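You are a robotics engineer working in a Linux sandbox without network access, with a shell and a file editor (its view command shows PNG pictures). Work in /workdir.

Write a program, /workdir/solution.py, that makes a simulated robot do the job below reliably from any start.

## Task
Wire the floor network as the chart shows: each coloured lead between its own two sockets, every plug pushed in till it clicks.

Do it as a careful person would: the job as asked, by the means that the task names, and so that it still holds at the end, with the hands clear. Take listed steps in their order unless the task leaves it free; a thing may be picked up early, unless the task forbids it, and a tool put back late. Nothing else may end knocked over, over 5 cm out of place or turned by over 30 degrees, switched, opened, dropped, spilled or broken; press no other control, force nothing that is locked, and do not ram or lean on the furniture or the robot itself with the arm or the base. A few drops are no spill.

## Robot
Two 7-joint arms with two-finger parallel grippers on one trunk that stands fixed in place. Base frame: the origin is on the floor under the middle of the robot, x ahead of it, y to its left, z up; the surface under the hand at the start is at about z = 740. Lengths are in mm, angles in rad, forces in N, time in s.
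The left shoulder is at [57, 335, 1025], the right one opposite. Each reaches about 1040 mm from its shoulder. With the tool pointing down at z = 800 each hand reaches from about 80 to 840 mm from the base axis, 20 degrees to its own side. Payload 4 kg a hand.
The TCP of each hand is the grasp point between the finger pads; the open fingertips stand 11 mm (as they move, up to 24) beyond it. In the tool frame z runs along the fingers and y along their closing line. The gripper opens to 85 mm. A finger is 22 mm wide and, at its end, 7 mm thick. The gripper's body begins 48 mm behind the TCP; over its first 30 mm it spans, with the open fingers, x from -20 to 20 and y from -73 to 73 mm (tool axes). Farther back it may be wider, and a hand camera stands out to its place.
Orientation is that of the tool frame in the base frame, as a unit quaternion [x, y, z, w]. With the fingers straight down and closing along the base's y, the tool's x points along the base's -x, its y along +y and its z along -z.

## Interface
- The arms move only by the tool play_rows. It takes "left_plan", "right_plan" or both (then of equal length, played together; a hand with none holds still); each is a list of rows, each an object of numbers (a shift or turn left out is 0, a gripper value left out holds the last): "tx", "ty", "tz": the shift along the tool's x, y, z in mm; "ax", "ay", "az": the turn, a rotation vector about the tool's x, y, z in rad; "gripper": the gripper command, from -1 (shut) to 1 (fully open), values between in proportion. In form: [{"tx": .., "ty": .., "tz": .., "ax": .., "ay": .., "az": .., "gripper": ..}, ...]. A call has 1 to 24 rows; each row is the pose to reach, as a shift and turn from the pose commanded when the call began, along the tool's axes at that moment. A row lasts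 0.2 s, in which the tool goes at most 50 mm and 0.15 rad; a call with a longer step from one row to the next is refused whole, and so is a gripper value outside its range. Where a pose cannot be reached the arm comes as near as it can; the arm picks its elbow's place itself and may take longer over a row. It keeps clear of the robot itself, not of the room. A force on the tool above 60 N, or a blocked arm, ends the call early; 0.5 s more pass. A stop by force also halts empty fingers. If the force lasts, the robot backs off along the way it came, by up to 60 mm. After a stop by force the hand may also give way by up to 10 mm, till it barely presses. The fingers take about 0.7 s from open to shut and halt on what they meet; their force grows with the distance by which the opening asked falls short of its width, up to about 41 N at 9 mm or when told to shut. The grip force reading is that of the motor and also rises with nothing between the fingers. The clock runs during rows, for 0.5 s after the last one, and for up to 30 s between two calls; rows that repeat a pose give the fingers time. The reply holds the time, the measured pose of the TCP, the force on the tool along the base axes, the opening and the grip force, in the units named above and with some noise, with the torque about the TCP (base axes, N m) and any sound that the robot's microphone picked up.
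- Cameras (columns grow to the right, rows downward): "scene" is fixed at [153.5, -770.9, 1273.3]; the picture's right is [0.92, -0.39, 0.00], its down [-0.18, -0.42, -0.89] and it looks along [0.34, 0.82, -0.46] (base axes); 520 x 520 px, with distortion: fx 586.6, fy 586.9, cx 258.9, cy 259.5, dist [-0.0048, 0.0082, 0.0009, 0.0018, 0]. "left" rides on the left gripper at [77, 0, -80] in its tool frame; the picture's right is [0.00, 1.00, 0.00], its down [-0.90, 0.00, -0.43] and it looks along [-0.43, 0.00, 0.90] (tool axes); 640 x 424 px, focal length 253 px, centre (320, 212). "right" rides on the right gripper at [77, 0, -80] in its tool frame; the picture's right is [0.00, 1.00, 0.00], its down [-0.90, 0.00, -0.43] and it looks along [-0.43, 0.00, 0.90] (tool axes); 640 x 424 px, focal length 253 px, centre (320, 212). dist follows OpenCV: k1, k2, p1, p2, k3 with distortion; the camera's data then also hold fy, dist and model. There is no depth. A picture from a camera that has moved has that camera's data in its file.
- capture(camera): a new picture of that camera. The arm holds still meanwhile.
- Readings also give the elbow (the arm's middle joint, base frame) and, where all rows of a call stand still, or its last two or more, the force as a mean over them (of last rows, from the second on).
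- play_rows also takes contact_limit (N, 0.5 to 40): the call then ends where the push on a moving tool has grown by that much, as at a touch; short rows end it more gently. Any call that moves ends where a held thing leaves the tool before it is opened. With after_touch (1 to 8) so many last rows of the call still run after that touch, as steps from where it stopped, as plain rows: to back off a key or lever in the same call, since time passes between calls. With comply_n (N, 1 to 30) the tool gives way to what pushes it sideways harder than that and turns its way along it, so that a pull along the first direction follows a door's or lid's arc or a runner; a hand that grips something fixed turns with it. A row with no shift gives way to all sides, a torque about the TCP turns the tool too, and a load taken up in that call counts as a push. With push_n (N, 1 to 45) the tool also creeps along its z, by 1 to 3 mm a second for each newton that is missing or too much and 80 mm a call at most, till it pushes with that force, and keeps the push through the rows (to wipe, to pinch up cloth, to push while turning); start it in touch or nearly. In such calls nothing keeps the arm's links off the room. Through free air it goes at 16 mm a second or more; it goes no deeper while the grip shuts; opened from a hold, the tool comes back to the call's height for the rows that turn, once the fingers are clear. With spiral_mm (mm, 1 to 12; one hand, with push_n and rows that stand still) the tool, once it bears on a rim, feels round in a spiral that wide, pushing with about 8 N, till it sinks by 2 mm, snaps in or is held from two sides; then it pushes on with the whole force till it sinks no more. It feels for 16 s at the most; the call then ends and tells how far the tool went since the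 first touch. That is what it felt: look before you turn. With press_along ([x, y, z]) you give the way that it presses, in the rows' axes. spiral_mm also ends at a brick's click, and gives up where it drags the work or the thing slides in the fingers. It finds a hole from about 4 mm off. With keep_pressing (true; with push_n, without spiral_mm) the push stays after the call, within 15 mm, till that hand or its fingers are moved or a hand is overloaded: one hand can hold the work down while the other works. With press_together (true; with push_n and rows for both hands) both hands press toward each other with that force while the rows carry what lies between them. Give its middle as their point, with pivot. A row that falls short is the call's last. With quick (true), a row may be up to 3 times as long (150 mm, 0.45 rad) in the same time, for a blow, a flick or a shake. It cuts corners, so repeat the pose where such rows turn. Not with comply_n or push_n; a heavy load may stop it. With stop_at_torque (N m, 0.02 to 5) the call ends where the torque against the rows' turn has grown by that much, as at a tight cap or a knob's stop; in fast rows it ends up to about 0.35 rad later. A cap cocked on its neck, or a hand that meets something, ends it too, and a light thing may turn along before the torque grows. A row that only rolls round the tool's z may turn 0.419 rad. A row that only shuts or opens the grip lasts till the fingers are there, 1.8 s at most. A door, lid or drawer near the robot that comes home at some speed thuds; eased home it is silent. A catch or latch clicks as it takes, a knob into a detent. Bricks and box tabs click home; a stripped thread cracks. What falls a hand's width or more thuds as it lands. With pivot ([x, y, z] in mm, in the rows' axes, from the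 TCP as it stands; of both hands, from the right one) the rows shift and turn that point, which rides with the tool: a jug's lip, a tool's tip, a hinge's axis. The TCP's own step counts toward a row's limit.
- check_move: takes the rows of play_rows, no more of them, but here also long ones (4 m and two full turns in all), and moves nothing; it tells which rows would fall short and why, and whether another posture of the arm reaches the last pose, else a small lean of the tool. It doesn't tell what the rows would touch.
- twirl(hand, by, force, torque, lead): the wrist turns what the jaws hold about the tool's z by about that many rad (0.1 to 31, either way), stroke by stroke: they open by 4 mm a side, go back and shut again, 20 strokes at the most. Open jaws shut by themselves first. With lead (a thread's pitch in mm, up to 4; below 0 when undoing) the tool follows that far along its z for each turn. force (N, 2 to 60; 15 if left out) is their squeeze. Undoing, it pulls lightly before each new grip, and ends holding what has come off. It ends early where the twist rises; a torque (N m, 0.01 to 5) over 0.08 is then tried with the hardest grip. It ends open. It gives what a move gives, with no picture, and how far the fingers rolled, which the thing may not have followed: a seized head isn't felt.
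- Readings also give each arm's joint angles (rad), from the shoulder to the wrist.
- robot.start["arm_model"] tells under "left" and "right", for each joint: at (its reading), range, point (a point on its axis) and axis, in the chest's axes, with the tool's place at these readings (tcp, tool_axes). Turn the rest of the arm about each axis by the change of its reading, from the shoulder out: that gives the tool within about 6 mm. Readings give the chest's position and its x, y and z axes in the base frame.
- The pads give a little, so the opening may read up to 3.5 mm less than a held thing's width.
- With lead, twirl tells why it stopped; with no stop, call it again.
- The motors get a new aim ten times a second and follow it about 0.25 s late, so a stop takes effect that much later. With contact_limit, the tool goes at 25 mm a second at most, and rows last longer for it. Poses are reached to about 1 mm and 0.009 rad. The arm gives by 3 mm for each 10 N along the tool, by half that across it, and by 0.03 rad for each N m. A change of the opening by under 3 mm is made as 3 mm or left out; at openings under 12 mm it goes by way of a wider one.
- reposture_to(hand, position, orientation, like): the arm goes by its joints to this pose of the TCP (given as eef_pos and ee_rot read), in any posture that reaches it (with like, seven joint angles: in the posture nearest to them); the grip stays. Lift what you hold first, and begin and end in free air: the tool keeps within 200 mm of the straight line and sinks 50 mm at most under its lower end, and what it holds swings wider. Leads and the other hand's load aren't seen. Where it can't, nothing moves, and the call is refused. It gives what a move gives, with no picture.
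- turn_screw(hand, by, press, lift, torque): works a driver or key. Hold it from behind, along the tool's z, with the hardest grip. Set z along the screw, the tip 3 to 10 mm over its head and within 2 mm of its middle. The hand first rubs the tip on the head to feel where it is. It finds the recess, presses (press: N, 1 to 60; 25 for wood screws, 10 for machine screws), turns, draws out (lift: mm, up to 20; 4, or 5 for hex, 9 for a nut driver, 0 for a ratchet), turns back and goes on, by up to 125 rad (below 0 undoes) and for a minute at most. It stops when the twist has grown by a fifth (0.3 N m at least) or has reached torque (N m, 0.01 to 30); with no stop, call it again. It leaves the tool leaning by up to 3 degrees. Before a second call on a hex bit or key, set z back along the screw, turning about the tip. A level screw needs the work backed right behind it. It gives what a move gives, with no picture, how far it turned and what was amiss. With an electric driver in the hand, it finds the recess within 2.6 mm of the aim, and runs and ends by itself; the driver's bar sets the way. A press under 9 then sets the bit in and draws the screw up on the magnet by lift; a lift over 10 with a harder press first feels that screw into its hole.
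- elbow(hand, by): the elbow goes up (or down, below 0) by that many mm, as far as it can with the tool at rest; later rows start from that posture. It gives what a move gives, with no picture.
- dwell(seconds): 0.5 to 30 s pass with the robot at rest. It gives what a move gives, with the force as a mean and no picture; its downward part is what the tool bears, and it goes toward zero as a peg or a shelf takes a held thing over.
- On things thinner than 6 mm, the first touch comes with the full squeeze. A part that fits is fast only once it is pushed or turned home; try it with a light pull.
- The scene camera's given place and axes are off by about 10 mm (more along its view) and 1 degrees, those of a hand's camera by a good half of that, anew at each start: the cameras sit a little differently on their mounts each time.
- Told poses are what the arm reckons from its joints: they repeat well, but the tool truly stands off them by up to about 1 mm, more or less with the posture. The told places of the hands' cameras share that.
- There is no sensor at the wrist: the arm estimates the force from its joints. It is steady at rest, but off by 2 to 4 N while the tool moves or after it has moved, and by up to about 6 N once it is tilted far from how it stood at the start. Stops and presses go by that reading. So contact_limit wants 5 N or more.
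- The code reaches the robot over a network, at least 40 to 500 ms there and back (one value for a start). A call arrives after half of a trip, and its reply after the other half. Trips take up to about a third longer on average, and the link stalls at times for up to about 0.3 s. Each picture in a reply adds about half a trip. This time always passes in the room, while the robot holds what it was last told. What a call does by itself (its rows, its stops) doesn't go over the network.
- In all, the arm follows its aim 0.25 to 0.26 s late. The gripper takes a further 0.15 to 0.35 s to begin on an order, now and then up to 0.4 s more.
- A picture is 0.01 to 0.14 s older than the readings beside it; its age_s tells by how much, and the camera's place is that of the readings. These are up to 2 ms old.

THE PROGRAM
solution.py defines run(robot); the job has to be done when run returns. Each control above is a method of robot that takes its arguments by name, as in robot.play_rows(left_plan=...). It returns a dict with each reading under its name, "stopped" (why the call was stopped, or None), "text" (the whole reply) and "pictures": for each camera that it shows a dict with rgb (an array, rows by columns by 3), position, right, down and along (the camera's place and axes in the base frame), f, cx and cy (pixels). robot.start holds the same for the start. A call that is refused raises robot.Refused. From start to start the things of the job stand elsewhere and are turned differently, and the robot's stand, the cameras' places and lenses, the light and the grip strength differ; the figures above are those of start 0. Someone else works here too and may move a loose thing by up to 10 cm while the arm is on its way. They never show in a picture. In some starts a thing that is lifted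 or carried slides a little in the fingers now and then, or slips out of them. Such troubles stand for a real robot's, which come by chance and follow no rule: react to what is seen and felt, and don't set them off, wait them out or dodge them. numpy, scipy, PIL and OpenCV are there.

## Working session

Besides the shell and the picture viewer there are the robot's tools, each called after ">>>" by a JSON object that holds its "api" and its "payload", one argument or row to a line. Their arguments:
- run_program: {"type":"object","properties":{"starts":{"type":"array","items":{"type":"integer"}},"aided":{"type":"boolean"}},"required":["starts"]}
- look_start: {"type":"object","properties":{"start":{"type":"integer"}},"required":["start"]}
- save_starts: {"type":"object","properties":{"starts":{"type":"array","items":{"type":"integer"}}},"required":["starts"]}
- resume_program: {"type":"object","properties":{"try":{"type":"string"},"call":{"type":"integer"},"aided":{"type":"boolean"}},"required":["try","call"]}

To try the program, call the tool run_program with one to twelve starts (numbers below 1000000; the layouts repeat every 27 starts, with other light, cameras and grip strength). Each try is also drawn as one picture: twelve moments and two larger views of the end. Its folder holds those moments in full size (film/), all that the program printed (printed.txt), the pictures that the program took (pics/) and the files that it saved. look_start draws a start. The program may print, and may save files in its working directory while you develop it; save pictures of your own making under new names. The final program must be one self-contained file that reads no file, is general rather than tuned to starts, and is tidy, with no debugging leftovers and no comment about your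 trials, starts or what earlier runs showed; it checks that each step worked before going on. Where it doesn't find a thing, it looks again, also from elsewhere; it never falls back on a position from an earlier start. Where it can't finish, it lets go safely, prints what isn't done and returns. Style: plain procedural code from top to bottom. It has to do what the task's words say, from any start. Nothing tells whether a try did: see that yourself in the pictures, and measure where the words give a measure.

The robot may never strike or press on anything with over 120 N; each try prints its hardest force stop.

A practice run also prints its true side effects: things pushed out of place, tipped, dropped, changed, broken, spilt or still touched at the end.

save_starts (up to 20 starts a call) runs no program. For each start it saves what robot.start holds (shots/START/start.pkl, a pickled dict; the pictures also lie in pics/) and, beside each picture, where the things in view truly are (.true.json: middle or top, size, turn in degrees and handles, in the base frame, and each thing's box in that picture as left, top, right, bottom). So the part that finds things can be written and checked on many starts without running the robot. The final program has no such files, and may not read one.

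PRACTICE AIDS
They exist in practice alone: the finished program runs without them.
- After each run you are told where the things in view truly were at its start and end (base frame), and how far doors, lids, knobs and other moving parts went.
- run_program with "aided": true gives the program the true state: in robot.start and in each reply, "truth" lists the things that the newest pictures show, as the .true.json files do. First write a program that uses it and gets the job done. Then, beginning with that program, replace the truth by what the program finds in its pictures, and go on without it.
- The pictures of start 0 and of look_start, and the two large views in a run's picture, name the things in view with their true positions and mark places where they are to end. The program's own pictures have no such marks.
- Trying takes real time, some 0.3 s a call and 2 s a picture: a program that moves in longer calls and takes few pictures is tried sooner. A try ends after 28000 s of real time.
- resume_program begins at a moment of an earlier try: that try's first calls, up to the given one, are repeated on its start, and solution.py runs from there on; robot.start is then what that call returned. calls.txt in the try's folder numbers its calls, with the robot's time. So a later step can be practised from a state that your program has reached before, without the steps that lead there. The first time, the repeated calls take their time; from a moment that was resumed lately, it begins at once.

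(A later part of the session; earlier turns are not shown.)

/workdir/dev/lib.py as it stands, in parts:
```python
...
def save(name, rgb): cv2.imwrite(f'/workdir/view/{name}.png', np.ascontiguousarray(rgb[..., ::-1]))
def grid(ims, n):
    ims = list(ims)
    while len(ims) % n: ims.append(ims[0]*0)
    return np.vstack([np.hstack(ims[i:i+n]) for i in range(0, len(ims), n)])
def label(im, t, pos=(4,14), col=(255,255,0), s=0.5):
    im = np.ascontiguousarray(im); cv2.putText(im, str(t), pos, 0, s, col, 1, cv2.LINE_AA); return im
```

```bash
cd /workdir && sed -n 1010,1530p solution.py
```

```text
            options.append((cost, (tip, yaw, tilt)))
    return next(iter(best_first(options)), None)


def travel(job, way, pose):
    """Bring a hand to a pose with its arm bent the given way, and with the other hand out of its way."""
    hand, swivel, flipped = way['hand'], way['swivel'], way['flipped']
    wanted = joint_angles(job['arm'][hand], [pose], swivel, flipped)[0]
    if job['hand'] != hand:
        park(job, job['hand'])
        job['hand'] = hand
    for direct in (True, False):
        rise(job, hand)
        if direct and (is_flipped(job, hand) != flipped or not in_reach(job, hand, [pose])):
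            continue
        if not direct:
            move(job, hand, [(station(hand)[0], pose_of(job, hand)[1])])
            if not reposture(job, hand, station(hand), swivel, flipped):
                return False
        if move(job, hand, [pose]):
            off = np.abs(wanted - job['now'][hand + '_joint angles']).max()
            if off < 0.35 or (off < 1.2 and reposture(job, hand, pose, swivel, flipped)):
                return True
    return False


# ---------------------------------------------------------------- pushing a plug home

def tip_offset(job, grip, name):
    """Where the held plug's tip is: beside, before and above the middle of the socket's mouth."""
    p, R = pose_of(job, grip['hand'])
    return on_board(job['board'][grip['hand']], p + R @ grip['held']) - [SOCKETS[name], 0, SOCKET_HEIGHT]


def at_socket(job, grip, name, gap, aim=(0.0, 0.0)):
    """The pose that puts the held plug's tip a gap before the socket's mouth, beside and above its middle by aim."""
    board = job['board'][grip['hand']]
    return holding(grip, board_place(board, SOCKETS[name] + aim[0], gap, SOCKET_HEIGHT + aim[1]), board[3])


def press(job, grip, force, roll=0.0, pitch=0.0, **options):
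    """Push the held plug toward the sockets with a force, rolling and tipping it about its tip meanwhile."""
    hand = grip['hand']
    inward = pose_of(job, hand)[1].T @ heading(job['board'][hand][3])
    turn = roll * inward + [0.0, pitch, 0.0]
    rows = [dict(zip(('ax', 'ay', 'az'), map(float, part * turn))) for part in np.minimum(np.arange(1, 9) / 5, 1)]
    if turn.any():
        options['pivot'] = grip['held'].tolist()
    play(job, hand, rows, push_n=force, press_along=inward.tolist(), **options)


def draw_back(job, hand, distance):
    p, R = pose_of(job, hand)
    goal = (p - distance * heading(job['board'][hand][3]), R)
    play(job, hand, as_rows((p, R), in_steps([(p, R), goal], 3.0, 0.13) + [goal]))


def clicked(job):
    return job['heard'][-1:] == ['snap']


def enter(job, grip, name):
    """Bring the plug's nose into the mouth, feeling round for it if it meets the rim. True if it is in."""
    hand = grip['hand']
    for spiral in (0, 4, 8):
        if not move(job, hand, [at_socket(job, grip, name, 3.0)], shift=6):
            return False
        if spiral:
            press(job, grip, 8, spiral_mm=spiral)
        else:
            press(job, grip, 12)
        beside, gap, above = tip_offset(job, grip, name)
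        if clicked(job) or gap < (-2.0 if spiral else -3.5):
            if spiral and not clicked(job):
                move(job, hand, [at_socket(job, grip, name, gap, (beside, above))], shift=2)
            return True
        draw_back(job, hand, 11)
    return False


def push_home(job, grip, name):
    """Push the held plug into its socket, rocking it if it binds. True once it has clicked."""
    if not enter(job, grip, name):
        return False
    turned = np.zeros(2)
    for turn, force in itertools.product(np.array([(0, 0), (0, 0.15), (0, -0.15), (0.12, 0), (-0.12, 0)]), (26, 42)):
        gap = tip_offset(job, grip, name)[1]
        if clicked(job) or not is_holding(job, grip['hand']) or gap < -17.5:  # any deeper, the fingers meet the box
            break
        if force < 40 or gap < -6:
            press(job, grip, force, *(turn - turned))
            turned = turn
    press(job, grip, 3)
    if clicked(job):  # a seated plug tells better than the cameras where the row lies
        board = job['board'][grip['hand']]
        board[:3] = socket_place(board, 0.7 * np.clip(tip_offset(job, grip, name)[0], -3, 3))
    return clicked(job)


def is_holding(job, hand):
    return job['now'][hand + '_width'] > 10


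def let_go(job, hand):
    """Open the fingers a little and draw them straight back."""
    set_jaws(job, hand, GRASP_OPENING)
    p, R = pose_of(job, hand)
    move(job, hand, [(p - 45 * R[:, 2], R)])


# ---------------------------------------------------------------- finding the sockets and the plugs

# Poses of the left hand, mirrored for the right one: x, y, z, yaw, pitch, roll.
SURVEY = [(450, 220, 890, -0.5, 0.3, 0.0), (450, 220, 880, 0.1, 0.5, 0.0), (470, 200, 880, 0.5, 0.0, 0.3),
          (480, 230, 890, 1.4, 0.1, 0.0), (440, 230, 990, 0.2, 0.1, 0.0)]
# Places from which to read the chart: along the row, before it, height.
CHART_VIEWS = [(-170, -80, 330), (-190, -110, 320), (-140, -110, 320),
               (-170, -30, 350), (-260, -60, 340), (-80, -60, 340)]


def move_both(job, goals):
    steps = {hand: in_steps([pose_of(job, hand), goal], 45.0, 0.13) for hand, goal in goals.items()}
    count = max(map(len, steps.values())) + 1
    plans = {hand + '_plan': as_rows(pose_of(job, hand), (path + path[-1:] * count)[:count])
             for hand, path in steps.items()}
    note_reply(job, job['robot'].play_rows(**plans))


def survey(job, shift):
    """Look over the table with both hands, to learn how their cameras sit and where the sockets are. True if sure."""
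    pictures = {hand: [] for hand in SIDE}
    for x, y, z, yaw, pitch, roll in SURVEY:
        move_both(job, {hand: (np.array([x, side * y, z]) + shift, tool_rot(side * yaw, pitch, side * roll))
                        for hand, side in SIDE.items()})
        for hand in SIDE:
            pictures[hand].append(job['robot'].capture(camera=hand)['pictures'][hand])
    views, tops = {}, []
    for hand, side in SIDE.items():
        job['mount'][hand], top, misfit = calibrate(pictures[hand], np.array([500, 200 * side]) + shift[:2])
        if misfit > 0.6:
            return False
        tops.append(top)
        views[hand] = [make_view(picture, job['mount'][hand]) for picture in pictures[hand]]
    every = views['left'] + views['right']
    board, count = fine_board(every, rough_board(every, np.mean(tops)), 10.0)
    job['board'] = {hand: fine_board(views[hand], board, 1.0)[0] for hand in SIDE}
    return count >= 15


def find_chart(job):
    """Read the chart from one place after another until two readings agree. Gives that reading, or None."""
    board, readings = job['board']['left'], []
    for place in CHART_VIEWS:
        pose = board_place(board, *place), tool_rot(board[3], 0.75)
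        way = cheapest(postures(job, 'left', [pose]))
        if way and travel(job, way, pose):
            chart = read_chart(look(job, 'left'), board)
            if chart and chart in readings:
                return chart
            readings.append(chart)
    return None


def scan_views(job, middle):
    """Views of the table round a place along the row, and the board as that hand reckons it; or None."""
    ways = []
    for (hand, board), lean in itertools.product(job['board'].items(), (0.0, 0.15, 0.3)):
        poses = [(board_place(board, middle + along, before, 190), tool_rot(board[3], pitch))
                 for along, before, pitch in ((-70, 180, 0.05), (70, 180, 0.05), (70, 90, lean), (-70, 90, lean))]
        ways += [{**way, 'poses': poses, 'cost': way['cost'] + 3 * lean} for way in postures(job, hand, poses)]
    for way in sorted(ways, key=lambda way: way['cost'])[:3]:
        if travel(job, way, way['poses'][0]):
            set_jaws(job, way['hand'], 0.0)
            return look_from(job, way['hand'], way['poses']), job['board'][way['hand']]
    return None


def locate(job, colour, side, expected):
    """Find a lead's loose plug, the one on the given side if both are loose. Gives the scan and the plug, or None."""
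    fixed = [name for name, lead in job['seated'].items() if lead == colour]
    first = np.clip(expected, -400, 430)
    others = sorted((-380, -130, 130, 380), key=lambda middle: abs(middle - first))
    second_best = None
    for middle in [first] + [middle for middle in others if abs(middle - first) > 60]:
        seen = scan_views(job, middle)
        if seen is None:
            continue
        scan = map_leads(*seen, middle, colour, fixed)
        plugs = find_plugs(scan)
        outward = heading(scan['board'][3] + side * np.pi / 2)
        for plug in plugs:
            plug['flanked'] = crowding(scan, 'flat', plug['at'], plug['yaw']) > 40
            if plug['score'] > 0.7 and (fixed or heading(plug['yaw']) @ outward > -0.3):
                return scan, plug
            if second_best is None or plug['score'] > second_best[1]['score']:
                second_best = scan, plug
    return second_best


# ---------------------------------------------------------------- handling a lead

def slide_clear(job, scan, plug, route):
    """Press a fingertip on a lead near its plug and slide it to where the plug can be taken. True if it slid."""
    plan = plan_slide(job, scan, plug, route)
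    if plan is None:
        return False
    way, (hover, above, (p, R)), shift = plan
    hand = way['hand']
    if not travel(job, way, hover):
        return False
    set_jaws(job, hand, 0.0)
    move(job, hand, [above])
    move(job, hand, [(p - 4 * UP, R)], shift=4, contact_limit=6)
    height = pose_of(job, hand)[0][2] - p[2]
    if height < 12:
        play(job, hand, [{}] * 3, push_n=4)
        start = pose_of(job, hand)
        steps = in_steps([start, (start[0] + shift, start[1])], 6.0, 0.13)
        play(job, hand, as_rows(start, steps + steps[-1:]), push_n=4)
    rise(job, hand)
    return height < 12


def fits_boot(scan, plug, width):
    """Whether fingers so far apart hold just the boot: by its faces or, if it stood on an edge, by its corners."""
    alone = crowding(scan, 'flat', plug['at'], plug['yaw']) + crowding(scan, 'high', plug['at'], plug['yaw']) < 10
    return 13.0 < width < 15.5 or (17.5 < width < 19.5 and alone and on_board(scan['board'], plug['at'])[2] > 9)


def pick_up(job, scan, plug, plan):
    """Look at the plug from close by and shut the fingers on its boot. Gives the grip, or None."""
    hand, board = plan['hand'], job['board'][plan['hand']]
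    poses = look_poses(job, hand, grasp_pose(plug, plan['pitch']))
    if not travel(job, plan, poses[0]):
        return None
    set_jaws(job, hand, GRASP_OPENING)
    views = look_from(job, hand, poses)
    plug = settle_plug(views, board, plug)
    p, R = grasp = grasp_pose(plug, plan['pitch'])
    grip = dict(plan, scan=scan, plug=plug, held=held_tip(plug, grasp), gold=gold_shown(views, plug))
    if (plug['fit'] < 0.68 or clearance(job, hand, grasp, GRASP_OPENING) < 0
            or not in_reach(job, hand, [grasp] + carry_poses(job, grasp, grip))):
        return None
    move(job, hand, [(p - 25 * R[:, 2], R)])
    move(job, hand, [grasp], shift=5, contact_limit=8)
    if np.linalg.norm(pose_of(job, hand)[0] - p) < 6.5 and fits_boot(scan, plug, set_jaws(job, hand, 0.0)):
        grip.update(taken=pose_of(job, hand), held=held_tip(plug, pose_of(job, hand)))
        return grip
    let_go(job, hand)
    return None


def lay_down(job, hand, poses):
    """Carry the held plug through the poses, easing it onto the table at the last, and let go."""
    p, R = poses[-1]
    if move(job, hand, poses[:-1] + [(p + 15 * UP, R)], shift=25):
        move(job, hand, [(p + UP, R)], shift=4, contact_limit=8)
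    let_go(job, hand)


def lay_out(job, grip):
    """Draw the held plug's lead straight and lay the plug on a free spot, or else back where it lay."""
    hand = grip['hand']
    for route in laying_routes(grip['scan'], grip['plug']):
        poses = carry_poses(job, pose_of(job, hand), {**grip, 'route': route})
        if (path_room(job, hand, poses, grip['swivel'], grip['flipped']) > 0
                and clearance(job, hand, poses[-1], GRASP_OPENING) > 10 and in_reach(job, hand, poses)):
            move(job, hand, poses[:2], shift=25)
            move(job, hand, poses[2:3], shift=20, contact_limit=8)
            lay_down(job, hand, poses[3:])
            return
    p, R = grip['taken']
    lay_down(job, hand, [(p + 60 * UP, R), (p, R)])


def is_on_edge(job, grip):
    return job['now'][grip['hand'] + '_width'] > 17


def is_on_side(job, grip):
    """The boot is a little less high than wide, and the contacts show on top only if the plug is upright."""
    return job['now'][grip['hand'] + '_width'] < (13.95 if grip['gold'] > 0.1 else 14.25)


def regrip(job, grip, meeting, tip):
    """With the plug's nose in the other hand, let go of its boot, have it turned upright if need be, and grip anew."""
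    hand, helper = grip['hand'], OTHER[grip['hand']]
    p, R = pose_of(job, helper)
    in_helper = R.T @ (tip - p) * [1, 0, 1]
    *_, camera_aside, camera_down, camera_up = nose_poses(helper, *meeting)
    askew = is_on_edge(job, grip)
    set_jaws(job, hand, WIDE_OPENING)
    if askew:
        move(job, helper, [camera_aside])
    if job['now'][helper + '_width'] > 9.8:  # the nose is 8 mm high and 11.6 mm wide
        move(job, helper, [camera_up if faces_contacts(look(job, helper), pose_of(job, helper)) else camera_down])
    p, R = pose_of(job, helper)
    tip = p + R @ in_helper
    level = dict(at=np.zeros(3), yaw=0.0, tilt=0.0, roll=0.0)
    grip['held'] = held_tip(level, grasp_pose(level, grip['pitch']))
    move(job, hand, [holding(grip, tip, *meeting[1:])], shift=5)
    set_jaws(job, hand, 0.0)
    p, R = pose_of(job, hand)
    grip['held'] = R.T @ (tip - p) * [1, 0, 1]


def square_up(job, grip):
    """Have the other hand take the held plug by its nose, to set it straight in the fingers. True if that was done."""
    hand, helper = grip['hand'], OTHER[grip['hand']]
    parked, flipped, meeting = pose_of(job, helper), is_flipped(job, helper), plan_meeting(job, grip)
    if meeting is None:
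        return False
    away, *closer = nose_poses(helper, *meeting)[:3]
    twist = Rot.from_rotvec(is_on_edge(job, grip) * SIDE[helper] * np.pi / 4 * UP).as_matrix()
    before, on_nose = [(p, R @ twist) for p, R in closer]
    if not (move(job, hand, [holding(grip, *meeting)], shift=25) and reposture(job, helper, away, 0.5, False)):
        return False
    set_jaws(job, helper, WIDE_OPENING)
    taken = (move(job, helper, [before]) and move(job, helper, [on_nose], shift=5, contact_limit=8)
             and set_jaws(job, helper, 0.0) > 5)
    if taken:
        p, R = pose_of(job, hand)
        regrip(job, grip, meeting, p + R @ grip['held'])
    let_go(job, helper)
    move(job, helper, [(away[0], pose_of(job, helper)[1])])
    if not reposture(job, helper, parked, 0.5, flipped):
        park(job, helper)
    return taken


def take_plug(job, colour, side, expected, route):
    """Find a plug, free it if it lies badly, and grip it for a route. Gives the grip, or None."""
    missed, slid = [], []
    for attempt in range(10):
        found = locate(job, colour, side, expected)
        if found is None:
            return None
        scan, plug = found
        expected = on_board(scan['board'], plug['at'])[0]
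        misses = sum(np.linalg.norm(plug['at'] - place) < 15 for place in missed)
        if misses == 3:
            return None
        plug['stuck'] = any(np.linalg.norm(plug['at'] - place) < 15 for place in slid)
        plan = plan_grasp(job, plug, route)
        crowded = crowding(scan, 'high', plug['at'], plug['yaw']) > 25
        if (plan is None or misses or (crowded and attempt < 2)) and slide_clear(job, scan, plug, route):
            slid = [] if plug['stuck'] else [plug['at']]
            continue
        grip = plan and pick_up(job, scan, plug, plan)
        if grip:
            return grip
        missed.append(plug['at'])
    return None


def draw_out(job, colour):
    """Pull a lead out to the right from under the others, and leave it bent so that its far plug stays clear."""
    route = [(620, 170, 60, -1.57), (700, 170, 60, -1.57), (570, 20, 60, 0.0), (570, 20, AXIS_HEIGHT, 0.0)]
    for _ in range(3):
        grip = take_plug(job, colour, -1, 380, route)
        if grip is None:
            return
        hand, poses = grip['hand'], carry_poses(job, grip['taken'], grip)
        if move(job, hand, poses[:2], shift=25) and move(job, hand, poses[2:4], shift=20, contact_limit=12):
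            lay_down(job, hand, poses[4:])
            return
        if is_holding(job, hand):  # the lead has snagged: slacken it, and leave its plug well on the table
            along = min(hand_along(job) - 20, 540)
            rest = [(along, 170, height, -1.57) for height in (60, AXIS_HEIGHT)]
            lay_down(job, hand, carry_poses(job, grip['taken'], {**grip, 'route': rest})[2:])
        else:
            let_go(job, hand)


def insert(job, grip, name):
    """Bring the held plug down before its socket and push it home. True once it has clicked; else it is drawn back."""
    hand, poses = grip['hand'], carry_poses(job, grip['taken'], grip)[-2:]
    if not (move(job, hand, poses, shift=25) and is_holding(job, hand)):
        return False
    job['shaken'] |= 'pop' in job['heard']
    job['heard'].clear()
    if push_home(job, grip, name):
        job['heard'].clear()
        return True
    draw_back(job, hand, 30)
    move(job, hand, poses[:1], shift=25)
    return False


def seat(job, grip, name, insist):
    """Carry the held plug to its socket and seat it. True once it has clicked.

    It is squared up first if it is not upright and, with insist, also if it would not go in.
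    """
    hand = grip['hand']
    if not (move(job, hand, carry_poses(job, grip['taken'], grip)[:-1], shift=25) and is_holding(job, hand)):
        return False
    if is_on_side(job, grip) or is_on_edge(job, grip):
        square_up(job, grip)
    if insert(job, grip, name):
        return True
    return insist and is_holding(job, hand) and square_up(job, grip) and insert(job, grip, name)


def plug_in(job, colour, name, side, expected):
    """Take one of a lead's plugs to a socket and push it home. True once it has clicked."""
    for attempt in range(TRIES):
        grip = take_plug(job, colour, side, expected, socket_route(name))
        if grip is None:
            return False
        anchored = colour in job['seated'].values()  # if not, the lead might slide off the table while squared up
        if seat(job, grip, name, anchored or attempt > 0):
            job['seated'][name] = colour
            let_go(job, grip['hand'])
            return True
        if is_holding(job, grip['hand']):
            lay_out(job, grip)
        else:
            let_go(job, grip['hand'])
        expected = hand_along(job)
    return False


def press_again(job, name):
    """Grip a plug where it should sit in its socket and push it home once more. False if none is there."""
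    ways = []
    for hand, board in job['board'].items():
        plug = seated_plug(board, name)
        grasp = grasp_pose(plug, 0.35)
        ways += [{**way, 'grasp': grasp, 'held': held_tip(plug, grasp)} for way in postures(job, hand, [grasp])]
    way = cheapest(ways)
    if way is None:
        return True
    hand, (p, R) = way['hand'], way['grasp']
    if not travel(job, way, (p - 100 * R[:, 2], R)):
        return True
    set_jaws(job, hand, GRASP_OPENING)
    move(job, hand, [(p - 40 * R[:, 2], R)])
    blocked = not move(job, hand, [(p, R)], shift=5, contact_limit=8)
    there = blocked or set_jaws(job, hand, 0.0) > 10
    if there and not blocked:
        press(job, way, 35)
        press(job, way, 3)
    let_go(job, hand)
    return there


def check_seats(job):
    """Strike from the seated plugs those that have come out; any that may have been loosened is pressed again."""
    doubtful = list(job['seated']) if job['shaken'] or 'pop' in job['heard'] else []
    seen = scan_views(job, 0)
    if seen is not None and not doubtful:
        views, board = seen
        doubtful = [name for name, colour in job['seated'].items() if lead_at_socket(views, board, colour, name) < 0.3]
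    for name in doubtful:
        if not press_again(job, name):
            del job['seated'][name]
    job['shaken'] = False
    job['heard'].clear()


# ---------------------------------------------------------------- the job

def wire_all(job, chart):
    """Plug in all that is still loose, in an order in which no finished lead covers a plug that is yet to be taken.

    First come the left ends from the middle outward, then their right ends, and the lead at the far right last.
    """
    places = {colour: [SOCKETS[name] for name in names] for colour, names in chart.items()}
    last, *others = sorted(chart, key=places.get, reverse=True)
    steps = [(colour, 0, -230) for colour in others]
    steps += [(colour, 1, places[colour][0] + 400) for colour in sorted(others, key=lambda colour: places[colour][1])]
    for colour, end, expected in steps + [(last, 0, 150), (last, 1, 430)]:
        if chart[colour][end] in job['seated']:
            continue
        if (colour, end) == (last, 0) and colour not in job['seated'].values():
            draw_out(job, colour)
        plug_in(job, colour, chart[colour][end], 1 - 2 * end, expected)


def get_ready(job):
    """Shut the fingers, bring both arms into a known posture and survey the table. True if the sockets were found."""
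    shut = [dict(gripper=-1.0)] * 3
    note_reply(job, job['robot'].play_rows(left_plan=shut, right_plan=shut))
    for hand in sorted(SIDE, key=lambda hand: SIDE[hand] * pose_of(job, hand)[0][1]):
        ready = np.array([420.0, 260.0 * SIDE[hand], 1020.0]), tool_rot(0.2 * SIDE[hand], 0.1)
        reposture(job, hand, ready, 0.5, False)
    found = any(survey(job, np.array(shift)) for shift in ((0.0, 0, 0), (40, 30, 10), (-10, -40, 20)))
    park(job, 'right')
    return found


def run(robot):
    job = dict(robot=robot, now=robot.start, arm={hand: arm_geometry(robot.start, hand) for hand in SIDE},
               hand='left', mount={}, board={}, seated={}, heard=[], shaken=False)
    try:
        chart = find_chart(job) if get_ready(job) else None
    except robot.Refused as refusal:
        print('Nothing is plugged in: the robot refused a move:', refusal)
        return
    if chart is None:
        print('Nothing is plugged in: the sockets were not found or the chart could not be read.')
        return
    wanted = [name for names in chart.values() for name in names]
    for _ in range(ROUNDS):
        try:
            wire_all(job, chart)
            check_seats(job)
        except robot.Refused as refusal:
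            print('The robot refused a move:', refusal)
            let_go(job, job['hand'])
        if len(job['seated']) == len(wanted):
            break
    rise(job, job['hand'], 1020.0)
    missing = [name for name in wanted if name not in job['seated']]
    print('Not plugged in: ' + ', '.join(missing) if missing else 'All plugs have clicked home.')
```

```bash
cd /workdir && diff -r src_037 src
```

```text
diff -r src_037/c_plugs.py src/c_plugs.py
225c225
<     """Maps of one lead without its seated plug, and of what the others put in a finger's way: lying flat, or higher."""
---
>     """Maps of one lead without its seated plug, and of the others: lying flat, across another cable, or higher."""
236,237c236,237
<                 own=hull(views, board, corner, colour, True),
<                 flat=others[0], high=np.maximum(plugs, np.clip(2 * others[LEVELS > 22].max(0) - 1, 0, 1)))
---
>                 own=hull(views, board, corner, colour, True), flat=others[0], across=others[2],
>                 high=np.maximum(plugs, np.clip(2 * others[LEVELS > 22].max(0) - 1, 0, 1)))
299a300,311
> def find_overhang(scan):
>     """A stand-in for a plug that hangs below the table's front edge, where its cable crosses that; or None."""
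>     board = scan['board']
>     edge = board_place(board, scan['corner'][0] + np.arange(660.0), TABLE[1][1] - 9, AXIS_HEIGHT)
>     shown = read_map(scan, scan['own'][:4].max(0), edge)
>     poses = [(edge[shown.argmax()] + 20 * heading(yaw), yaw) for yaw in board[3] + np.pi + np.linspace(-1.2, 1.2, 13)]
>     at, yaw = max(poses, key=lambda pose: trace_cable(scan, *pose)[1][:11].mean())
>     if shown.max() < 0.5 or has_cable(scan, at, yaw) < 0.9:
>         return None
>     return dict(colour=scan['colour'], at=at, yaw=yaw, tilt=0.0, roll=0.0, score=0.6, hanging=True)
> 
> 
308a321,326
> 
> 
> def is_straddled(scan, plug):
>     """Whether another lead lies across the plug's neck, where the fingers would trap it."""
>     neck = patch(plug['at'], plug['yaw'], np.arange(-50, -10, 2), np.arange(-4, 5, 2))
>     return plug['flanked'] and 4 * read_map(scan, scan['across'], neck).sum() > 45
diff -r src_037/e_plan.py src/e_plan.py
129c129,131
<             options.append((np.dot(crowd, [0.2, 0.4, 1, 0.4]) + length / 100 + 0.5 * (np.cos(turn) > 0.6), shift))
---
>             # A stuck plug is pressed on its boot, which rolls away if it is drawn sideways.
>             awkward = 2 * (1 - np.cos(turn)) if plug['stuck'] else 0.5 * (np.cos(turn) > 0.6)
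>             options.append((np.dot(crowd, [0.2, 0.4, 1, 0.4]) + length / 100 + awkward, shift))
149a152,164
> def plan_stroke(job, board, spots, shift):
>     """How a fingertip can make a shift from one of the spots: the arm's way, the poses down, the shift; or None."""
>     for spot, pitch in itertools.product(spots, (0.0, 0.15)):
>         R = tool_rot(board[3], pitch)
>         poses = [(spot + part * shift - FINGER_TIP * R[:, 2], R) for part in (0.0, 0.5, 1.0)]
>         descent = [(poses[0][0] + above, R) for above in (110 * UP - 40 * heading(board[3]), 50 * UP)]
>         ways = [way for hand in SIDE if min(clearance(job, hand, pose, 0.0) for pose in poses) > 2
>                 for way in postures(job, hand, descent + poses)]
>         if ways:
>             return cheapest(ways), descent + poses[:1], shift
>     return None
> 
> 
151c166
<     """How to slide a plug to where it can be taken: the arm's way, the poses onto its lead and the shift; or None."""
---
>     """The stroke that slides a plug to where it can be taken, or None."""
157,166c172,191
<         if not all(plan_grasp(job, lying_flat(board, moved), route) for moved in outcomes):
<             continue
<         for spot, pitch in itertools.product(spots, (0.0, 0.15)):
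<             R = tool_rot(board[3], pitch)
<             poses = [(spot + part * shift - FINGER_TIP * R[:, 2], R) for part in (0.0, 0.5, 1.0)]
<             descent = [(poses[0][0] + above, R) for above in (110 * UP - 40 * heading(board[3]), 50 * UP)]
<             ways = [way for hand in SIDE if min(clearance(job, hand, pose, 0.0) for pose in poses) > 2
<                     for way in postures(job, hand, descent + poses)]
<             if ways:
<                 return cheapest(ways), descent + poses[:1], shift
---
>         if all(plan_grasp(job, lying_flat(board, moved), route) for moved in outcomes):
>             stroke = plan_stroke(job, board, spots, shift)
>             if stroke:
>                 return stroke
>     return None
> 
> 
> def plan_uncover(job, scan, plug):
>     """The stroke that swings aside the lead that lies across a plug's neck, or None."""
>     board, neck = scan['board'], plug['at'] - 30 * heading(plug['yaw'])
>     turns = np.linspace(-1.2, 1.2, 120)
>     rays = np.array([[neck + reach * heading(plug['yaw'] + turn) for reach in (45, 65, 85, 85)] for turn in turns])
>     shown = read_map(scan, cv2.GaussianBlur(scan['flat'], (0, 0), 2.0), rays)
>     best = shown.sum(1).argmax()
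>     spot = np.r_[rays[best, -1, :2], table_height(board) + 5]
>     for shift in np.outer([50, 35], heading(plug['yaw'] + turns[best] + np.sign(turns[best]) * np.pi / 2)):
>         if shown[best, -1] > 0.2 and on_board(board, spot + shift)[1] < 270:
>             stroke = plan_stroke(job, board, [spot], shift)
>             if stroke:
>                 return stroke
diff -r src_037/g_work.py src/g_work.py
89,90c89,90
<         plugs = find_plugs(scan)
<         scan_note(job, scan, plugs)  #DEV
---
>         plugs = [plug for plug in (*find_plugs(scan), find_overhang(scan)) if plug]
>         scan_note(job, scan, [{'fit': 0.0, **plug} for plug in plugs])  #DEV
103,109c103,106
< def slide_clear(job, scan, plug, route):
<     """Press a fingertip on a lead near its plug and slide it to where the plug can be taken. True if it slid."""
<     plan = plan_slide(job, scan, plug, route)
<     note(job, 'SLIDE', plan and (on_board(scan['board'], plan[1][2][0]).round().tolist(), on_board(scan['board'], plan[1][2][0] + plan[2]).round().tolist()))  #DEV
<     if plan is None:
<         return False
<     way, (hover, above, (p, R)), shift = plan
---
> def slide(job, stroke):
>     """Press a fingertip on a lead and slide it over the table. True if that was done."""
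>     way, (hover, above, (p, R)), shift = stroke
>     note(job, 'SLIDE', on_board(job['board']['left'], p).round().tolist(), on_board(job['board']['left'], p + shift).round().tolist())  #DEV
264c261
<         plan = plan_grasp(job, plug, route)
---
>         plan = None if plug.get('hanging') else plan_grasp(job, plug, route)
267c264,269
<         if (plan is None or misses or (crowded and attempt < 2)) and slide_clear(job, scan, plug, route):
---
>         stroke = plan and attempt < 3 and is_straddled(scan, plug) and plan_uncover(job, scan, plug)
>         if stroke: note(job, 'UNCOVER')  #DEV
>         if not stroke and (plan is None or misses or (crowded and attempt < 2)):
>             stroke = plan_slide(job, scan, plug, route)
>             if not stroke: note(job, 'SLIDE None')  #DEV
>         if stroke and slide(job, stroke):
```

```bash
cd /workdir && ls dev && cat dev/build.sh dev/final.sh dev/mkres4.py dev/x_one.py dev/x_draw.py dev/odd.sh dev/lg.sh dev/ed.py && cat src/z_dev.py && ls runs | tr '\n' ' '
```

```text
_case.py
aided1.py
aided2.py
base.py
build.sh
calib0.py
common.py
crop.py
cropt.py
e1.py
e2.py
e3.py
e4.py
e5.py
e6.py
e7.py
ed.py
ends.py
final.sh
kin.py
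lg.sh
lib.py
meas.py
meas2.py
mkres.py
mkres2.py
mkres3.py
mkres4.py
odd.sh
show.py
showt.py
stat_ins.py
stat_strad.py
t_board.py
t_cal.py
t_chart.py
t_cls.py
t_col.py
t_crop.py
t_ext.py
t_find.py
t_fine.py
t_glare.py
t_gold.py
t_hand.py
t_hand2.py
t_hand3.py
t_hand4.py
t_ins.py
t_kin.py
t_m.py
t_maps.py
t_meet.py
t_ovl.py
t_plan.py
t_plank.py
t_reach.py
t_roll.py
t_scan.py
t_veil.py
tab.py
top.py
top2.py
vis.py
why.py
x1.py
x2.py
x3.py
x_chart.py
x_draw.py
x_one.py
x_roll.py
x_stress.py
x_turn.py
zoom.py
#!/bin/bash
cd /workdir; cat src/[a-y]_*.py src/z_dev.py "$@" > solution.py; python -c "import ast;ast.parse(open('solution.py').read())"
#!/bin/bash
cd /workdir
python - <<'PY'
import glob
parts=[''.join(l for l in open(f) if '#DEV' not in l).strip('\n') for f in sorted(glob.glob('src/[a-y]_*.py'))]
open('final.py','w').write('\n\n\n'.join(parts)+'\n')
PY
python -c "import ast;ast.parse(open('final.py').read())"; awk 'length>120{print FILENAME": "FNR": "length": "$0}' final.py; wc -l final.py
exec(open('/workdir/dev/lib.py').read())
# usage: mkres4.py RUN hand nseated [extra files] -> resume driver for a final-build run
import json
CH={'red':['ROOM 202','HUB 3'],'green':['ROOM 203','HUB 1'],'blue':['ROOM 205','HUB 4'],'white':['ROOM 206','HUB 2'],'yellow':['HUB UP','MODEM LAN']}
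order=['ROOM 206','ROOM 205','ROOM 203','ROOM 202','HUB 1','HUB 2','HUB 3','HUB 4','HUB UP']
run_,hand,n=sys.argv[1:4]; cache=f'/workdir/data/{run_}_cal.pkl'
if not os.path.exists(cache):
    fs=sorted([f for f in glob.glob(f'/workdir/runs/{run_}/pics/*.png') if '/000_' not in f],key=lambda s:int(s.split('/')[-1].split('_')[0]))[:10]
    pics={h:[{**json.load(open(f[:-3]+'json')),'rgb':cv2.imread(f)[...,::-1].copy()} for f in fs if h in f] for h in SIDE}
    mount,views,tops={},{},[]
    for h,s in SIDE.items():
        mount[h],top,m=calibrate(pics[h],np.array([500,200*s])); tops.append(top); views[h]=[make_view(p,mount[h]) for p in pics[h]]; print(m)
    ev=views['left']+views['right']; b,c=fine_board(ev,rough_board(ev,np.mean(tops)),10.0); print(c)
    pickle.dump((mount,{h:fine_board(views[h],b,1.0)[0] for h in SIDE}),open(cache,'wb'))
mount,board=pickle.load(open(cache,'rb'))
seated={nm:c for c in CH for nm in CH[c] if nm in order[:int(n)]}
arr=lambda m:'{'+','.join(f"'{h}':np.array({v.tolist()})" for h,v in m.items())+'}'
open('/workdir/dev/_case.py','w').write(f"""
def run(robot):
    job = dict(robot=robot, now=robot.start, arm={ {h:{a:(b.tolist() if hasattr(b,'tolist') else b) for a,b in arm_geometry(pickle.load(open('/workdir/shots/4/start.pkl','rb')),h).items()} for h in SIDE} }, hand='{hand}', mount={arr(mount)}, board={arr(board)}, seated={seated}, heard=[], shaken=False)
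    for a in job['arm'].values():
        for n in ('shoulder','links','limit'): a[n]=np.array(a[n])
    go_on(job, {CH})
    print(list(job['seated']))
def go_on(job, chart):
    wire_all(job, chart); check_seats(job); rise(job, job['hand'], 1020.0)
""")
os.system('/workdir/dev/build.sh dev/_case.py '+' '.join(sys.argv[4:]))
def go_on(job, chart):
    plug_in(job, 'green', 'HUB 1', -1, 186); scan_views(job, 200); rise(job, job['hand'], 1020.0)
def go_on(job, chart):
    draw_out(job, 'yellow'); rise(job, job['hand'], 1020.0)
#!/bin/bash
# unusual events of a run
for d in /workdir/runs/$1_start*; do echo "## $(basename $d): $(cat $d/printed.txt | tail -1)"; grep -h "SLIDE\|OUTCOME\|BAD GRASP\|NOT HOME\|DRAW FAILED\|PRESSED AGAIN\|STOPPED\|NONE\|enter [48]\|pop\|thud\|refused\|ROLL\|TURN meeting\|LAY OUT" $d/log.txt | cut -c1-${2:-90} | tr '\n' '|'; echo; done
#!/bin/bash
# log lines of a run within a time range
awk -v a=$2 -v b=$3 '{t=substr($1,2,length($1)-2)+0; if(t>=a&&t<=b) print}' /workdir/runs/$1/${4:-log}.txt | grep -v "posture off" | cut -c1-${5:-200}
def sub(path, old, new, count=1):
    p='/workdir/src/'+path; s=open(p).read()
    assert old in s, (path, old[:70])
    assert count != 1 or s.count(old) == 1, ('many', path, old[:70])
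    open(p,'w').write(s.replace(old,new))
def swap(path, name, new):
    """replace a whole top-level function"""
    import re
    p='/workdir/src/'+path; s=open(p).read()
    m=re.search(r'^def '+name+r'\(.*?(?=\n\n\n|\n*\Z)', s, re.S|re.M); assert m, name
    open(p,'w').write(s[:m.start()]+new.strip('\n')+s[m.end():] if new.strip() else s[:m.start()]+s[m.end()+3:])


import pickle, time
def note(job, *a):
    with open('log.txt', 'a') as f:
        print(f"[{job['now']['time_s']:.0f}]", *[np.round(x, 1 if len(x) == 3 else 3).tolist() if isinstance(x, np.ndarray) else round(float(x), 2) if isinstance(x, (float, np.floating)) else x for x in a], file=f)
def log(job, what, hand, *a):
    r = job['now']
    if r.get('truth'): job['truth'] = r['truth']
    with open('moves.txt', 'a') as f:
        print(f"[{r['time_s']:.0f}]", what, hand, *[{k: v for k, v in x.items() if k not in ('press_along', 'pivot')} if isinstance(x, dict) else x for x in a], r[hand + '_eef_pos'], 'F', r[hand + '_force'], 'w', r[hand + '_width'], 'q', np.round(r[hand + '_joint angles'], 1).tolist(), r['stopped'], r.get('heard'), file=f)
    if r.get('heard'): note(job, 'HEARD', r['heard'])
    if r['stopped'] and 'sank' not in r['stopped'] and 'as was asked' not in r['stopped']: note(job, 'STOPPED', r['stopped'])
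def slim(tag):
    return tuple({k: v for k, v in x.items() if k != 'scan'} if isinstance(x, dict) else x for x in tag) if isinstance(tag, tuple) else tag
def keep(job, hand, reply):
    pic = {k: v for k, v in reply['pictures'][hand].items() if k != 'rgb'}
    job.setdefault('kept', []).append(dict(hand=hand, pic=pic, truth=reply.get('truth'), tag=slim(job.get('tag')), reading={k: v for k, v in job['now'].items() if k.startswith(hand) or k == 'time_s'}, board={h: b.copy() for h, b in job.get('board', {}).items()}, seated=list(job.get('seated', []))))
    if reply.get('truth'): job['truth'] = reply['truth']
    pickle.dump(dict(kept=job['kept'], mount=job['mount'], top=job.get('top')), open('kept.pkl', 'wb'))
def true_plug(job, colour, at):
    ts = [t for t in job.get('truth') or [] if t['name'] == colour + ' plug']
    if not ts: return None
    t = min(ts, key=lambda t: np.linalg.norm(t['centre'] - at))
    p = dict(at=np.array(t['centre']) - [0, 0, 0.5], yaw=np.radians(t['yaw'] + 90), tilt=np.radians(t['tilt'] - 90), roll=0.0)
    p['at'] = p['at'] - 2 * plug_axes(p)[:, 0]
    return p
def plug_note(job, what, plug):
    t = true_plug(job, plug['colour'], plug['at']); b = job['board']['left']
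    err = t and [*((plug['at'] - t['at']) @ plug_axes(t)).round(1).tolist(), round(np.degrees(wrap(plug['yaw'] - t['yaw']))), round(np.degrees(plug['tilt'] - t['tilt']))]
    note(job, what, plug['colour'], on_board(b, plug['at']).round(), round(np.degrees(wrap(plug['yaw'] - b[3]))), 'fit', plug['fit'], plug.get('score') if what == 'scan' else [float(x) for x in plug.get('dbg', [])], 'err', err)
def scan_note(job, scan, plugs):
    if not plugs: note(job, 'scan', scan['colour'], 'NONE', scan['corner'][0] + 330)
    for plug in plugs: plug_note(job, 'scan', plug)
def hand_note(job, what, grip, colour):
    hand = grip['hand']; pose = pose_of(job, hand); t = true_plug(job, colour, pose[0])
    job['held_colour'] = colour
    note(job, what, 'w', job['now'][hand + '_width'], 'tip err', t and held_tip(t, pose) - grip['held'], 'tilt', t and round(np.degrees(t['tilt'])))
def push_note(job, grip, name, what):
    hand = grip['hand']
    note(job, what, tip_offset(job, grip, name), 'F', np.round(job['now'][hand + '_force']), 'w', job['now'][hand + '_width'])

003_start0 004_start0 005_start0 006_start0 007_start0 008_start1 008_start12 008_start13 008_start14 008_start17 008_start19 008_start2 008_start23 008_start25 008_start3 008_start5 008_start7 009_start1 009_start2 010_start0 010_start1 010_start12 010_start5 011_start1 012_start0 012_start1 012_start10 012_start11 012_start2 012_start3 012_start4 012_start5 012_start6 012_start7 012_start8 012_start9 013_start4 014_start5 015_start2 016_start11 016_start2 017_start15 017_start16 018_start12 018_start13 018_start14 018_start15 018_start17 018_start18 018_start19 018_start20 018_start21 018_start22 018_start23 018_start24 019_start16 019_start21 020_start15 020_start22 021_start27 021_start28 021_start29 021_start30 021_start31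 021_start32 021_start33 021_start34 021_start35 021_start36 021_start37 021_start38 022_start27 022_start28 022_start30 022_start33 022_start34 022_start35 022_start36 022_start38 022_start47 022_start52 022_start53 022_start59 023_start55 023_start61 023_start70 024_start110 024_start112 024_start118 024_start120 024_start121 024_start122 024_start124 024_start125 024_start126 024_start127 024_start129 024_start133 025_start112 025_start121 025_start133 025_start139 025_start160 025_start52 026_start112 027_start112 028_start112 029_start141 029_start143 029_start145 029_start148 029_start154 029_start160 030_start139 030_start147 030_start148 030_start154 030_start159 030_start160 031_start112 031_start121 031_start133 031_start139 031_start15 031_start166 031_start175 031_start177 031_start184 031_start186 031_start187 031_start22 032_start175 033_start175 034_start216 034_start217 034_start218 034_start219 034_start221 034_start222 034_start223 034_start224 034_start225 034_start226 034_start227 034_start229 035_start229 036_start217 037_start220 037_start228 037_start230 037_start231 037_start232 037_start233 037_start234 037_start235 037_start236 037_start237 037_start238 037_start241 038_start300 038_start301 038_start302 038_start303 038_start304 038_start305 038_start306 038_start307 038_start308 038_start309 038_start310 038_start311 039_start312 039_start313 039_start314 039_start315 039_start316 039_start317 039_start318 039_start319 039_start320 039_start321 039_start322 039_start323 040_start317 041_start317 042_start220 043_start220 
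```

```bash
cd /workdir && ls -t dev | head -8 && cat dev/top.py && sed -n 250,285p src/g_work.py
```

```text
_case.py
x_one.py
stat_strad.py
x_draw.py
mkres4.py
top2.py
ends.py
stat_ins.py
exec(open('/workdir/dev/lib.py').read())
# usage: top.py name RUN:t,t ... -> top-down views from the scans ending nearest these times
ims=[]
for arg in sys.argv[2:]:
    run_,ts=arg.split(':'); ks=[k for k in load_run(run_) if k['tag'][0] in ('scan','check')]
    for t in map(float,ts.split(',')):
        i=min(range(3,len(ks),4),key=lambda i:abs(ks[i]['reading']['time_s']-t)); k=ks[i-3]
        im=topdown(view_of(k),k['board'][k['hand']],5,-330,450,-40,320,1.25)[0]
        ims.append(label(im,f"{run_[9:]} {ks[i]['reading']['time_s']:.0f} {k['tag'][1:2]}"))
save(sys.argv[1],grid(ims,2))
    missed, slid = [], []
    for attempt in range(10):
        found = locate(job, colour, side, expected)
        if found is None:
            return None
        scan, plug = found
        expected = on_board(scan['board'], plug['at'])[0]
        misses = sum(np.linalg.norm(plug['at'] - place) < 15 for place in missed)
        if misses == 3:
            return None
        plug['stuck'] = any(np.linalg.norm(plug['at'] - place) < 15 for place in slid)
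        plan = None if plug.get('hanging') else plan_grasp(job, plug, route)
        crowded = crowding(scan, 'high', plug['at'], plug['yaw']) > 25
        note(job, '===', colour, side, on_board(scan['board'], plug['at']).round(), 'crowd', crowding(scan, 'high', plug['at'], plug['yaw']), crowding(scan, 'flat', plug['at'], plug['yaw']), plan and [round(float(v), 2) if isinstance(v, float) else v for k, v in plan.items() if k != 'route'])  #DEV
        stroke = plan and attempt < 3 and is_straddled(scan, plug) and plan_uncover(job, scan, plug)
        if stroke: note(job, 'UNCOVER')  #DEV
        if not stroke and (plan is None or misses or (crowded and attempt < 2)):
            stroke = plan_slide(job, scan, plug, route)
            if not stroke: note(job, 'SLIDE None')  #DEV
        if stroke and slide(job, stroke):
            slid = [] if plug['stuck'] else [plug['at']]
            continue
        grip = plan and pick_up(job, scan, plug, plan)
        if grip:
            return grip
        missed.append(plug['at'])
    return None


def draw_out(job, colour):
    """Pull a lead out to the right from under the others, and leave it bent so that its far plug stays clear."""
    route = [(620, 170, 60, -1.57), (700, 170, 60, -1.57), (570, 20, 60, 0.0), (570, 20, AXIS_HEIGHT, 0.0)]
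    for _ in range(3):
        grip = take_plug(job, colour, -1, 380, route)
        if grip is None:
            return
```

```bash
cd /workdir && cat dev/stat_strad.py dev/lib.py; for r in 018_start20 022_start47 037_start236 037_start220 031_start112 031_start139 031_start166; do echo "## $r $(tail -1 runs/$r/printed.txt)"; grep "=== green -1" runs/$r/log.txt | cut -c1-150; done
```

```text
exec(open('/workdir/dev/lib.py').read())
import re
from multiprocessing import Pool
cv2.setNumThreads(1)
def one(run):
    try: ks=load_run(run)
    except Exception as e: return []
    L=open(f'/workdir/runs/{run}/log.txt').read().splitlines(); out=[]
    for i,l in enumerate(L):
        m=re.match(r'\[(\d+)\] === (\w+) .*crowd ([\d.]+) ([\d.]+) \[',l)
        if not m or float(m[4])<25: continue
        rest=[]
        for x in L[i+1:]:
            if ' scan ' in x or '===' in x: break
            rest.append(x)
        txt=' '.join(rest)
        if 'short by' not in txt: continue
        t=int(m[1]); j=next(j for j,k in enumerate(ks) if k['reading']['time_s']>t+0.6 and k['tag'][0]=='close')
        plug=ks[j]['tag'][3]; sc=[k for k in ks[:j] if k['tag'][0]=='scan'][-4:]
        board=sc[0]['board'][sc[0]['hand']]; views=[add_colours(view_of(k),board) for k in sc]
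        corner=np.array([sc[0]['tag'][2]-330.0,-90.0]); scan=dict(board=board,corner=corner)
        oth=0
        for o in {'white',*TINTS}-{m[2]}: oth=np.maximum(oth,hull(views,board,corner,o,False))
        pts=patch(plug['at'],plug['yaw'],np.arange(-50,-10,2),np.arange(-4,5,2))
        b0=4*read_map(scan,oth[0],pts).sum(); b1=4*read_map(scan,oth[2],pts).sum()
        res=re.findall(r'BAD GRASP [\d.]+|grasped w [\d.]+|enter [48]|NOT HOME',txt)
        h=heading(plug['yaw']); s=heading(plug['yaw']+np.pi/2)
        kk=[k for k in ks[j:j+3] if k['tag'][0]=='close'][0]
        im=resample(view_of(kk),plug['at']-80*h+30*s,-0.6*s,0.6*h,(100,200))[0]
        out.append((run,t,m[2],float(m[4]),b0,b1,res,im))
    return out
if __name__=='__main__':
    runs=[r for r in sorted(os.listdir('/workdir/runs')) if 22<=int(r[:3])<=37]
    with Pool(min(8,os.cpu_count())) as p: res=sum(p.map(one,runs,1),[])
    pickle.dump(res,open('/workdir/data/strad.pkl','wb')); print(len(res))
import pickle, glob, os, sys, time
import numpy as np
np.set_printoptions(precision=2, suppress=True, linewidth=190)
for part in sorted(os.path.basename(f)[:-3] for f in glob.glob('/workdir/src/[a-y]_*.py')):
    if os.path.exists(f'/workdir/src/{part}.py'):
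        exec(compile(open(f'/workdir/src/{part}.py').read(), part, 'exec'))
def note(*a): pass
def load_run(name):
    d = pickle.load(open(f'/workdir/runs/{name}/kept.pkl','rb'))
    fs = [f for f in sorted(glob.glob(f'/workdir/runs/{name}/pics/*.png'), key=lambda f:int(os.path.basename(f).split('_')[0])) if not os.path.basename(f).startswith('000_')]
    for k, f in zip(d['kept'], fs): k['file'] = f; k['mount'] = d['mount'].get(k['hand']); k['top'] = d['top']
    assert len(fs) == len(d['kept']), (len(fs), len(d['kept']))
    return d['kept']
def view_of(k):
    return make_view({**k['pic'], 'rgb': cv2.imread(k['file'])[..., ::-1].copy()}, k['mount'], k['reading'].get(k['hand']+'_width',0))
def topdown(view, board, h=0.0, u0=-700, u1=750, d0=-120, d1=380, res=1.0):
    right, out = heading(board[3]-np.pi/2), -heading(board[3])
    return resample(view, board[:3] + (h-42)*UP + u0*right + d0*out, res*out, res*right, (int((d1-d0)/res), int((u1-u0)/res)))
def save(name, rgb): cv2.imwrite(f'/workdir/view/{name}.png', np.ascontiguousarray(rgb[..., ::-1]))
def grid(ims, n):
    ims = list(ims)
    while len(ims) % n: ims.append(ims[0]*0)
    return np.vstack([np.hstack(ims[i:i+n]) for i in range(0, len(ims), n)])
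def label(im, t, pos=(4,14), col=(255,255,0), s=0.5):
    im = np.ascontiguousarray(im); cv2.putText(im, str(t), pos, 0, s, col, 1, cv2.LINE_AA); return im
## 018_start20 Not plugged in: HUB UP, MODEM LAN
[283] === green -1 [253.0, 111.0, 10.0] crowd 0.0 100.09 {'hand': 'right', 'swivel': 0.5, 'flipped': False, 'cost': 0.44, 'pitch': 0.25}
[358] === green -1 [256.0, 112.0, 10.0] crowd 0.37 118.29 {'hand': 'right', 'swivel': 0.5, 'flipped': False, 'cost': 0.44, 'pitch': 0.25}
## 022_start47 All plugs have clicked home.
[298] === green -1 [257.0, 113.0, 7.0] crowd 0.38 97.63 ['right', 0.5, False, 0.47, 0.15]
## 037_start236 All plugs have clicked home.
[299] === green -1 [253.0, 110.0, 7.0] crowd 0.29 88.9 ['right', 0.5, False, 0.47, 0.15]
[331] === green -1 [252.0, 111.0, 7.0] crowd 0.0 96.93 ['right', 0.5, False, 0.47, 0.15]
[355] === green -1 [247.0, 50.0, 7.0] crowd 1.79 40.04 None
[380] === green -1 [231.0, 75.0, 7.0] crowd 0.0 73.94 ['right', 0.5, False, 0.38, 0.15]
[451] === green -1 [-21.0, 21.0, 41.0] crowd 293.82 0.56 ['left', 0.5, True, 0.12, 0.25]
[477] === green -1 [91.0, 38.0, 7.0] crowd 2.48 0.54 ['left', 0.5, True, 0.38, 0.35]
## 037_start220 All plugs have clicked home.
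[258] === green -1 [253.0, 113.0, 6.0] crowd 3.5 80.86 ['right', 0.5, False, 0.32, 0.15]
## 031_start112 All plugs have clicked home.
[285] === green -1 [244.0, 116.0, 7.0] crowd 6.36 98.29 ['right', 0.5, False, 0.33, 0.15]
## 031_start139 All plugs have clicked home.
[268] === green -1 [243.0, 120.0, 6.0] crowd 0.39 125.25 ['right', 0.5, False, 0.32, 0.15]
## 031_start166 All plugs have clicked home.
[277] === green -1 [243.0, 113.0, 7.0] crowd 3.11 128.87 ['right', 0.5, False, 0.33, 0.15]
[312] === green -1 [244.0, 111.0, 7.0] crowd 3.96 145.67 ['right', 0.5, False, 0.33, 0.15]
[338] === green -1 [236.0, 78.0, 7.0] crowd 1.42 131.06 ['right', 0.5, False, 0.33, 0.15]
[373] === green -1 [234.0, 54.0, 7.0] crowd 0.0 81.94 ['right', 0.5, False, 0.53, 0.25]
```

```bash
cd /workdir && cat > dev/t_strad2.py <<'E'
exec(open('/workdir/dev/lib.py').read())
res=pickle.load(open('/workdir/data/strad.pkl','rb'))
sel=[r for r in res if r[3]>40 and r[5]>30]
sel.sort(key=lambda r:(int(r[0].split('start')[1])%27,r[0],r[1]))
ims=[]
for r in sel:
    lay=int(r[0].split('start')[1])%27
    print(lay,r[0],r[1],r[2],round(r[3]),round(r[4]),round(r[5]),r[6])
    ims.append(label(cv2.resize(r[7],None,fx=1.3,fy=1.3),f"L{lay} {r[0][9:]} {r[1]} {r[2]}"))
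save('a',grid(ims,5))
E
python dev/t_strad2.py
```

```text
1 034_start217 588 yellow 47 5 53 ['grasped w 14.3', 'enter 4']
4 024_start112 294 green 97 74 127 ['BAD GRASP 16.0']
4 024_start112 356 green 100 89 136 ['grasped w 14.8', 'enter 4']
4 024_start112 586 blue 84 17 64 ['grasped w 14.4', 'enter 4']
4 025_start112 280 green 112 87 132 ['grasped w 15.2', 'enter 4']
4 025_start112 1422 yellow 54 3 61 ['grasped w 14.4', 'enter 4', 'enter 8', 'NOT HOME']
4 025_start139 265 green 115 84 128 ['grasped w 14.8']
4 030_start139 265 green 106 92 123 ['grasped w 14.4']
4 031_start112 285 green 98 68 133 ['grasped w 14.8']
4 031_start139 268 green 125 99 128 ['grasped w 14.8', 'enter 4', 'enter 8']
4 031_start166 277 green 129 91 127 ['BAD GRASP 15.6']
4 031_start166 338 green 131 87 124 ['grasped w 14.8', 'NOT HOME']
4 037_start220 258 green 81 58 102 ['grasped w 14.4', 'enter 4']
20 022_start47 298 green 98 31 62 ['grasped w 14.7', 'enter 4']
20 037_start236 299 green 89 65 108 ['BAD GRASP 15.7']
20 037_start236 380 green 74 55 137 ['grasped w 15.1', 'enter 4', 'NOT HOME', 'NOT HOME']
```

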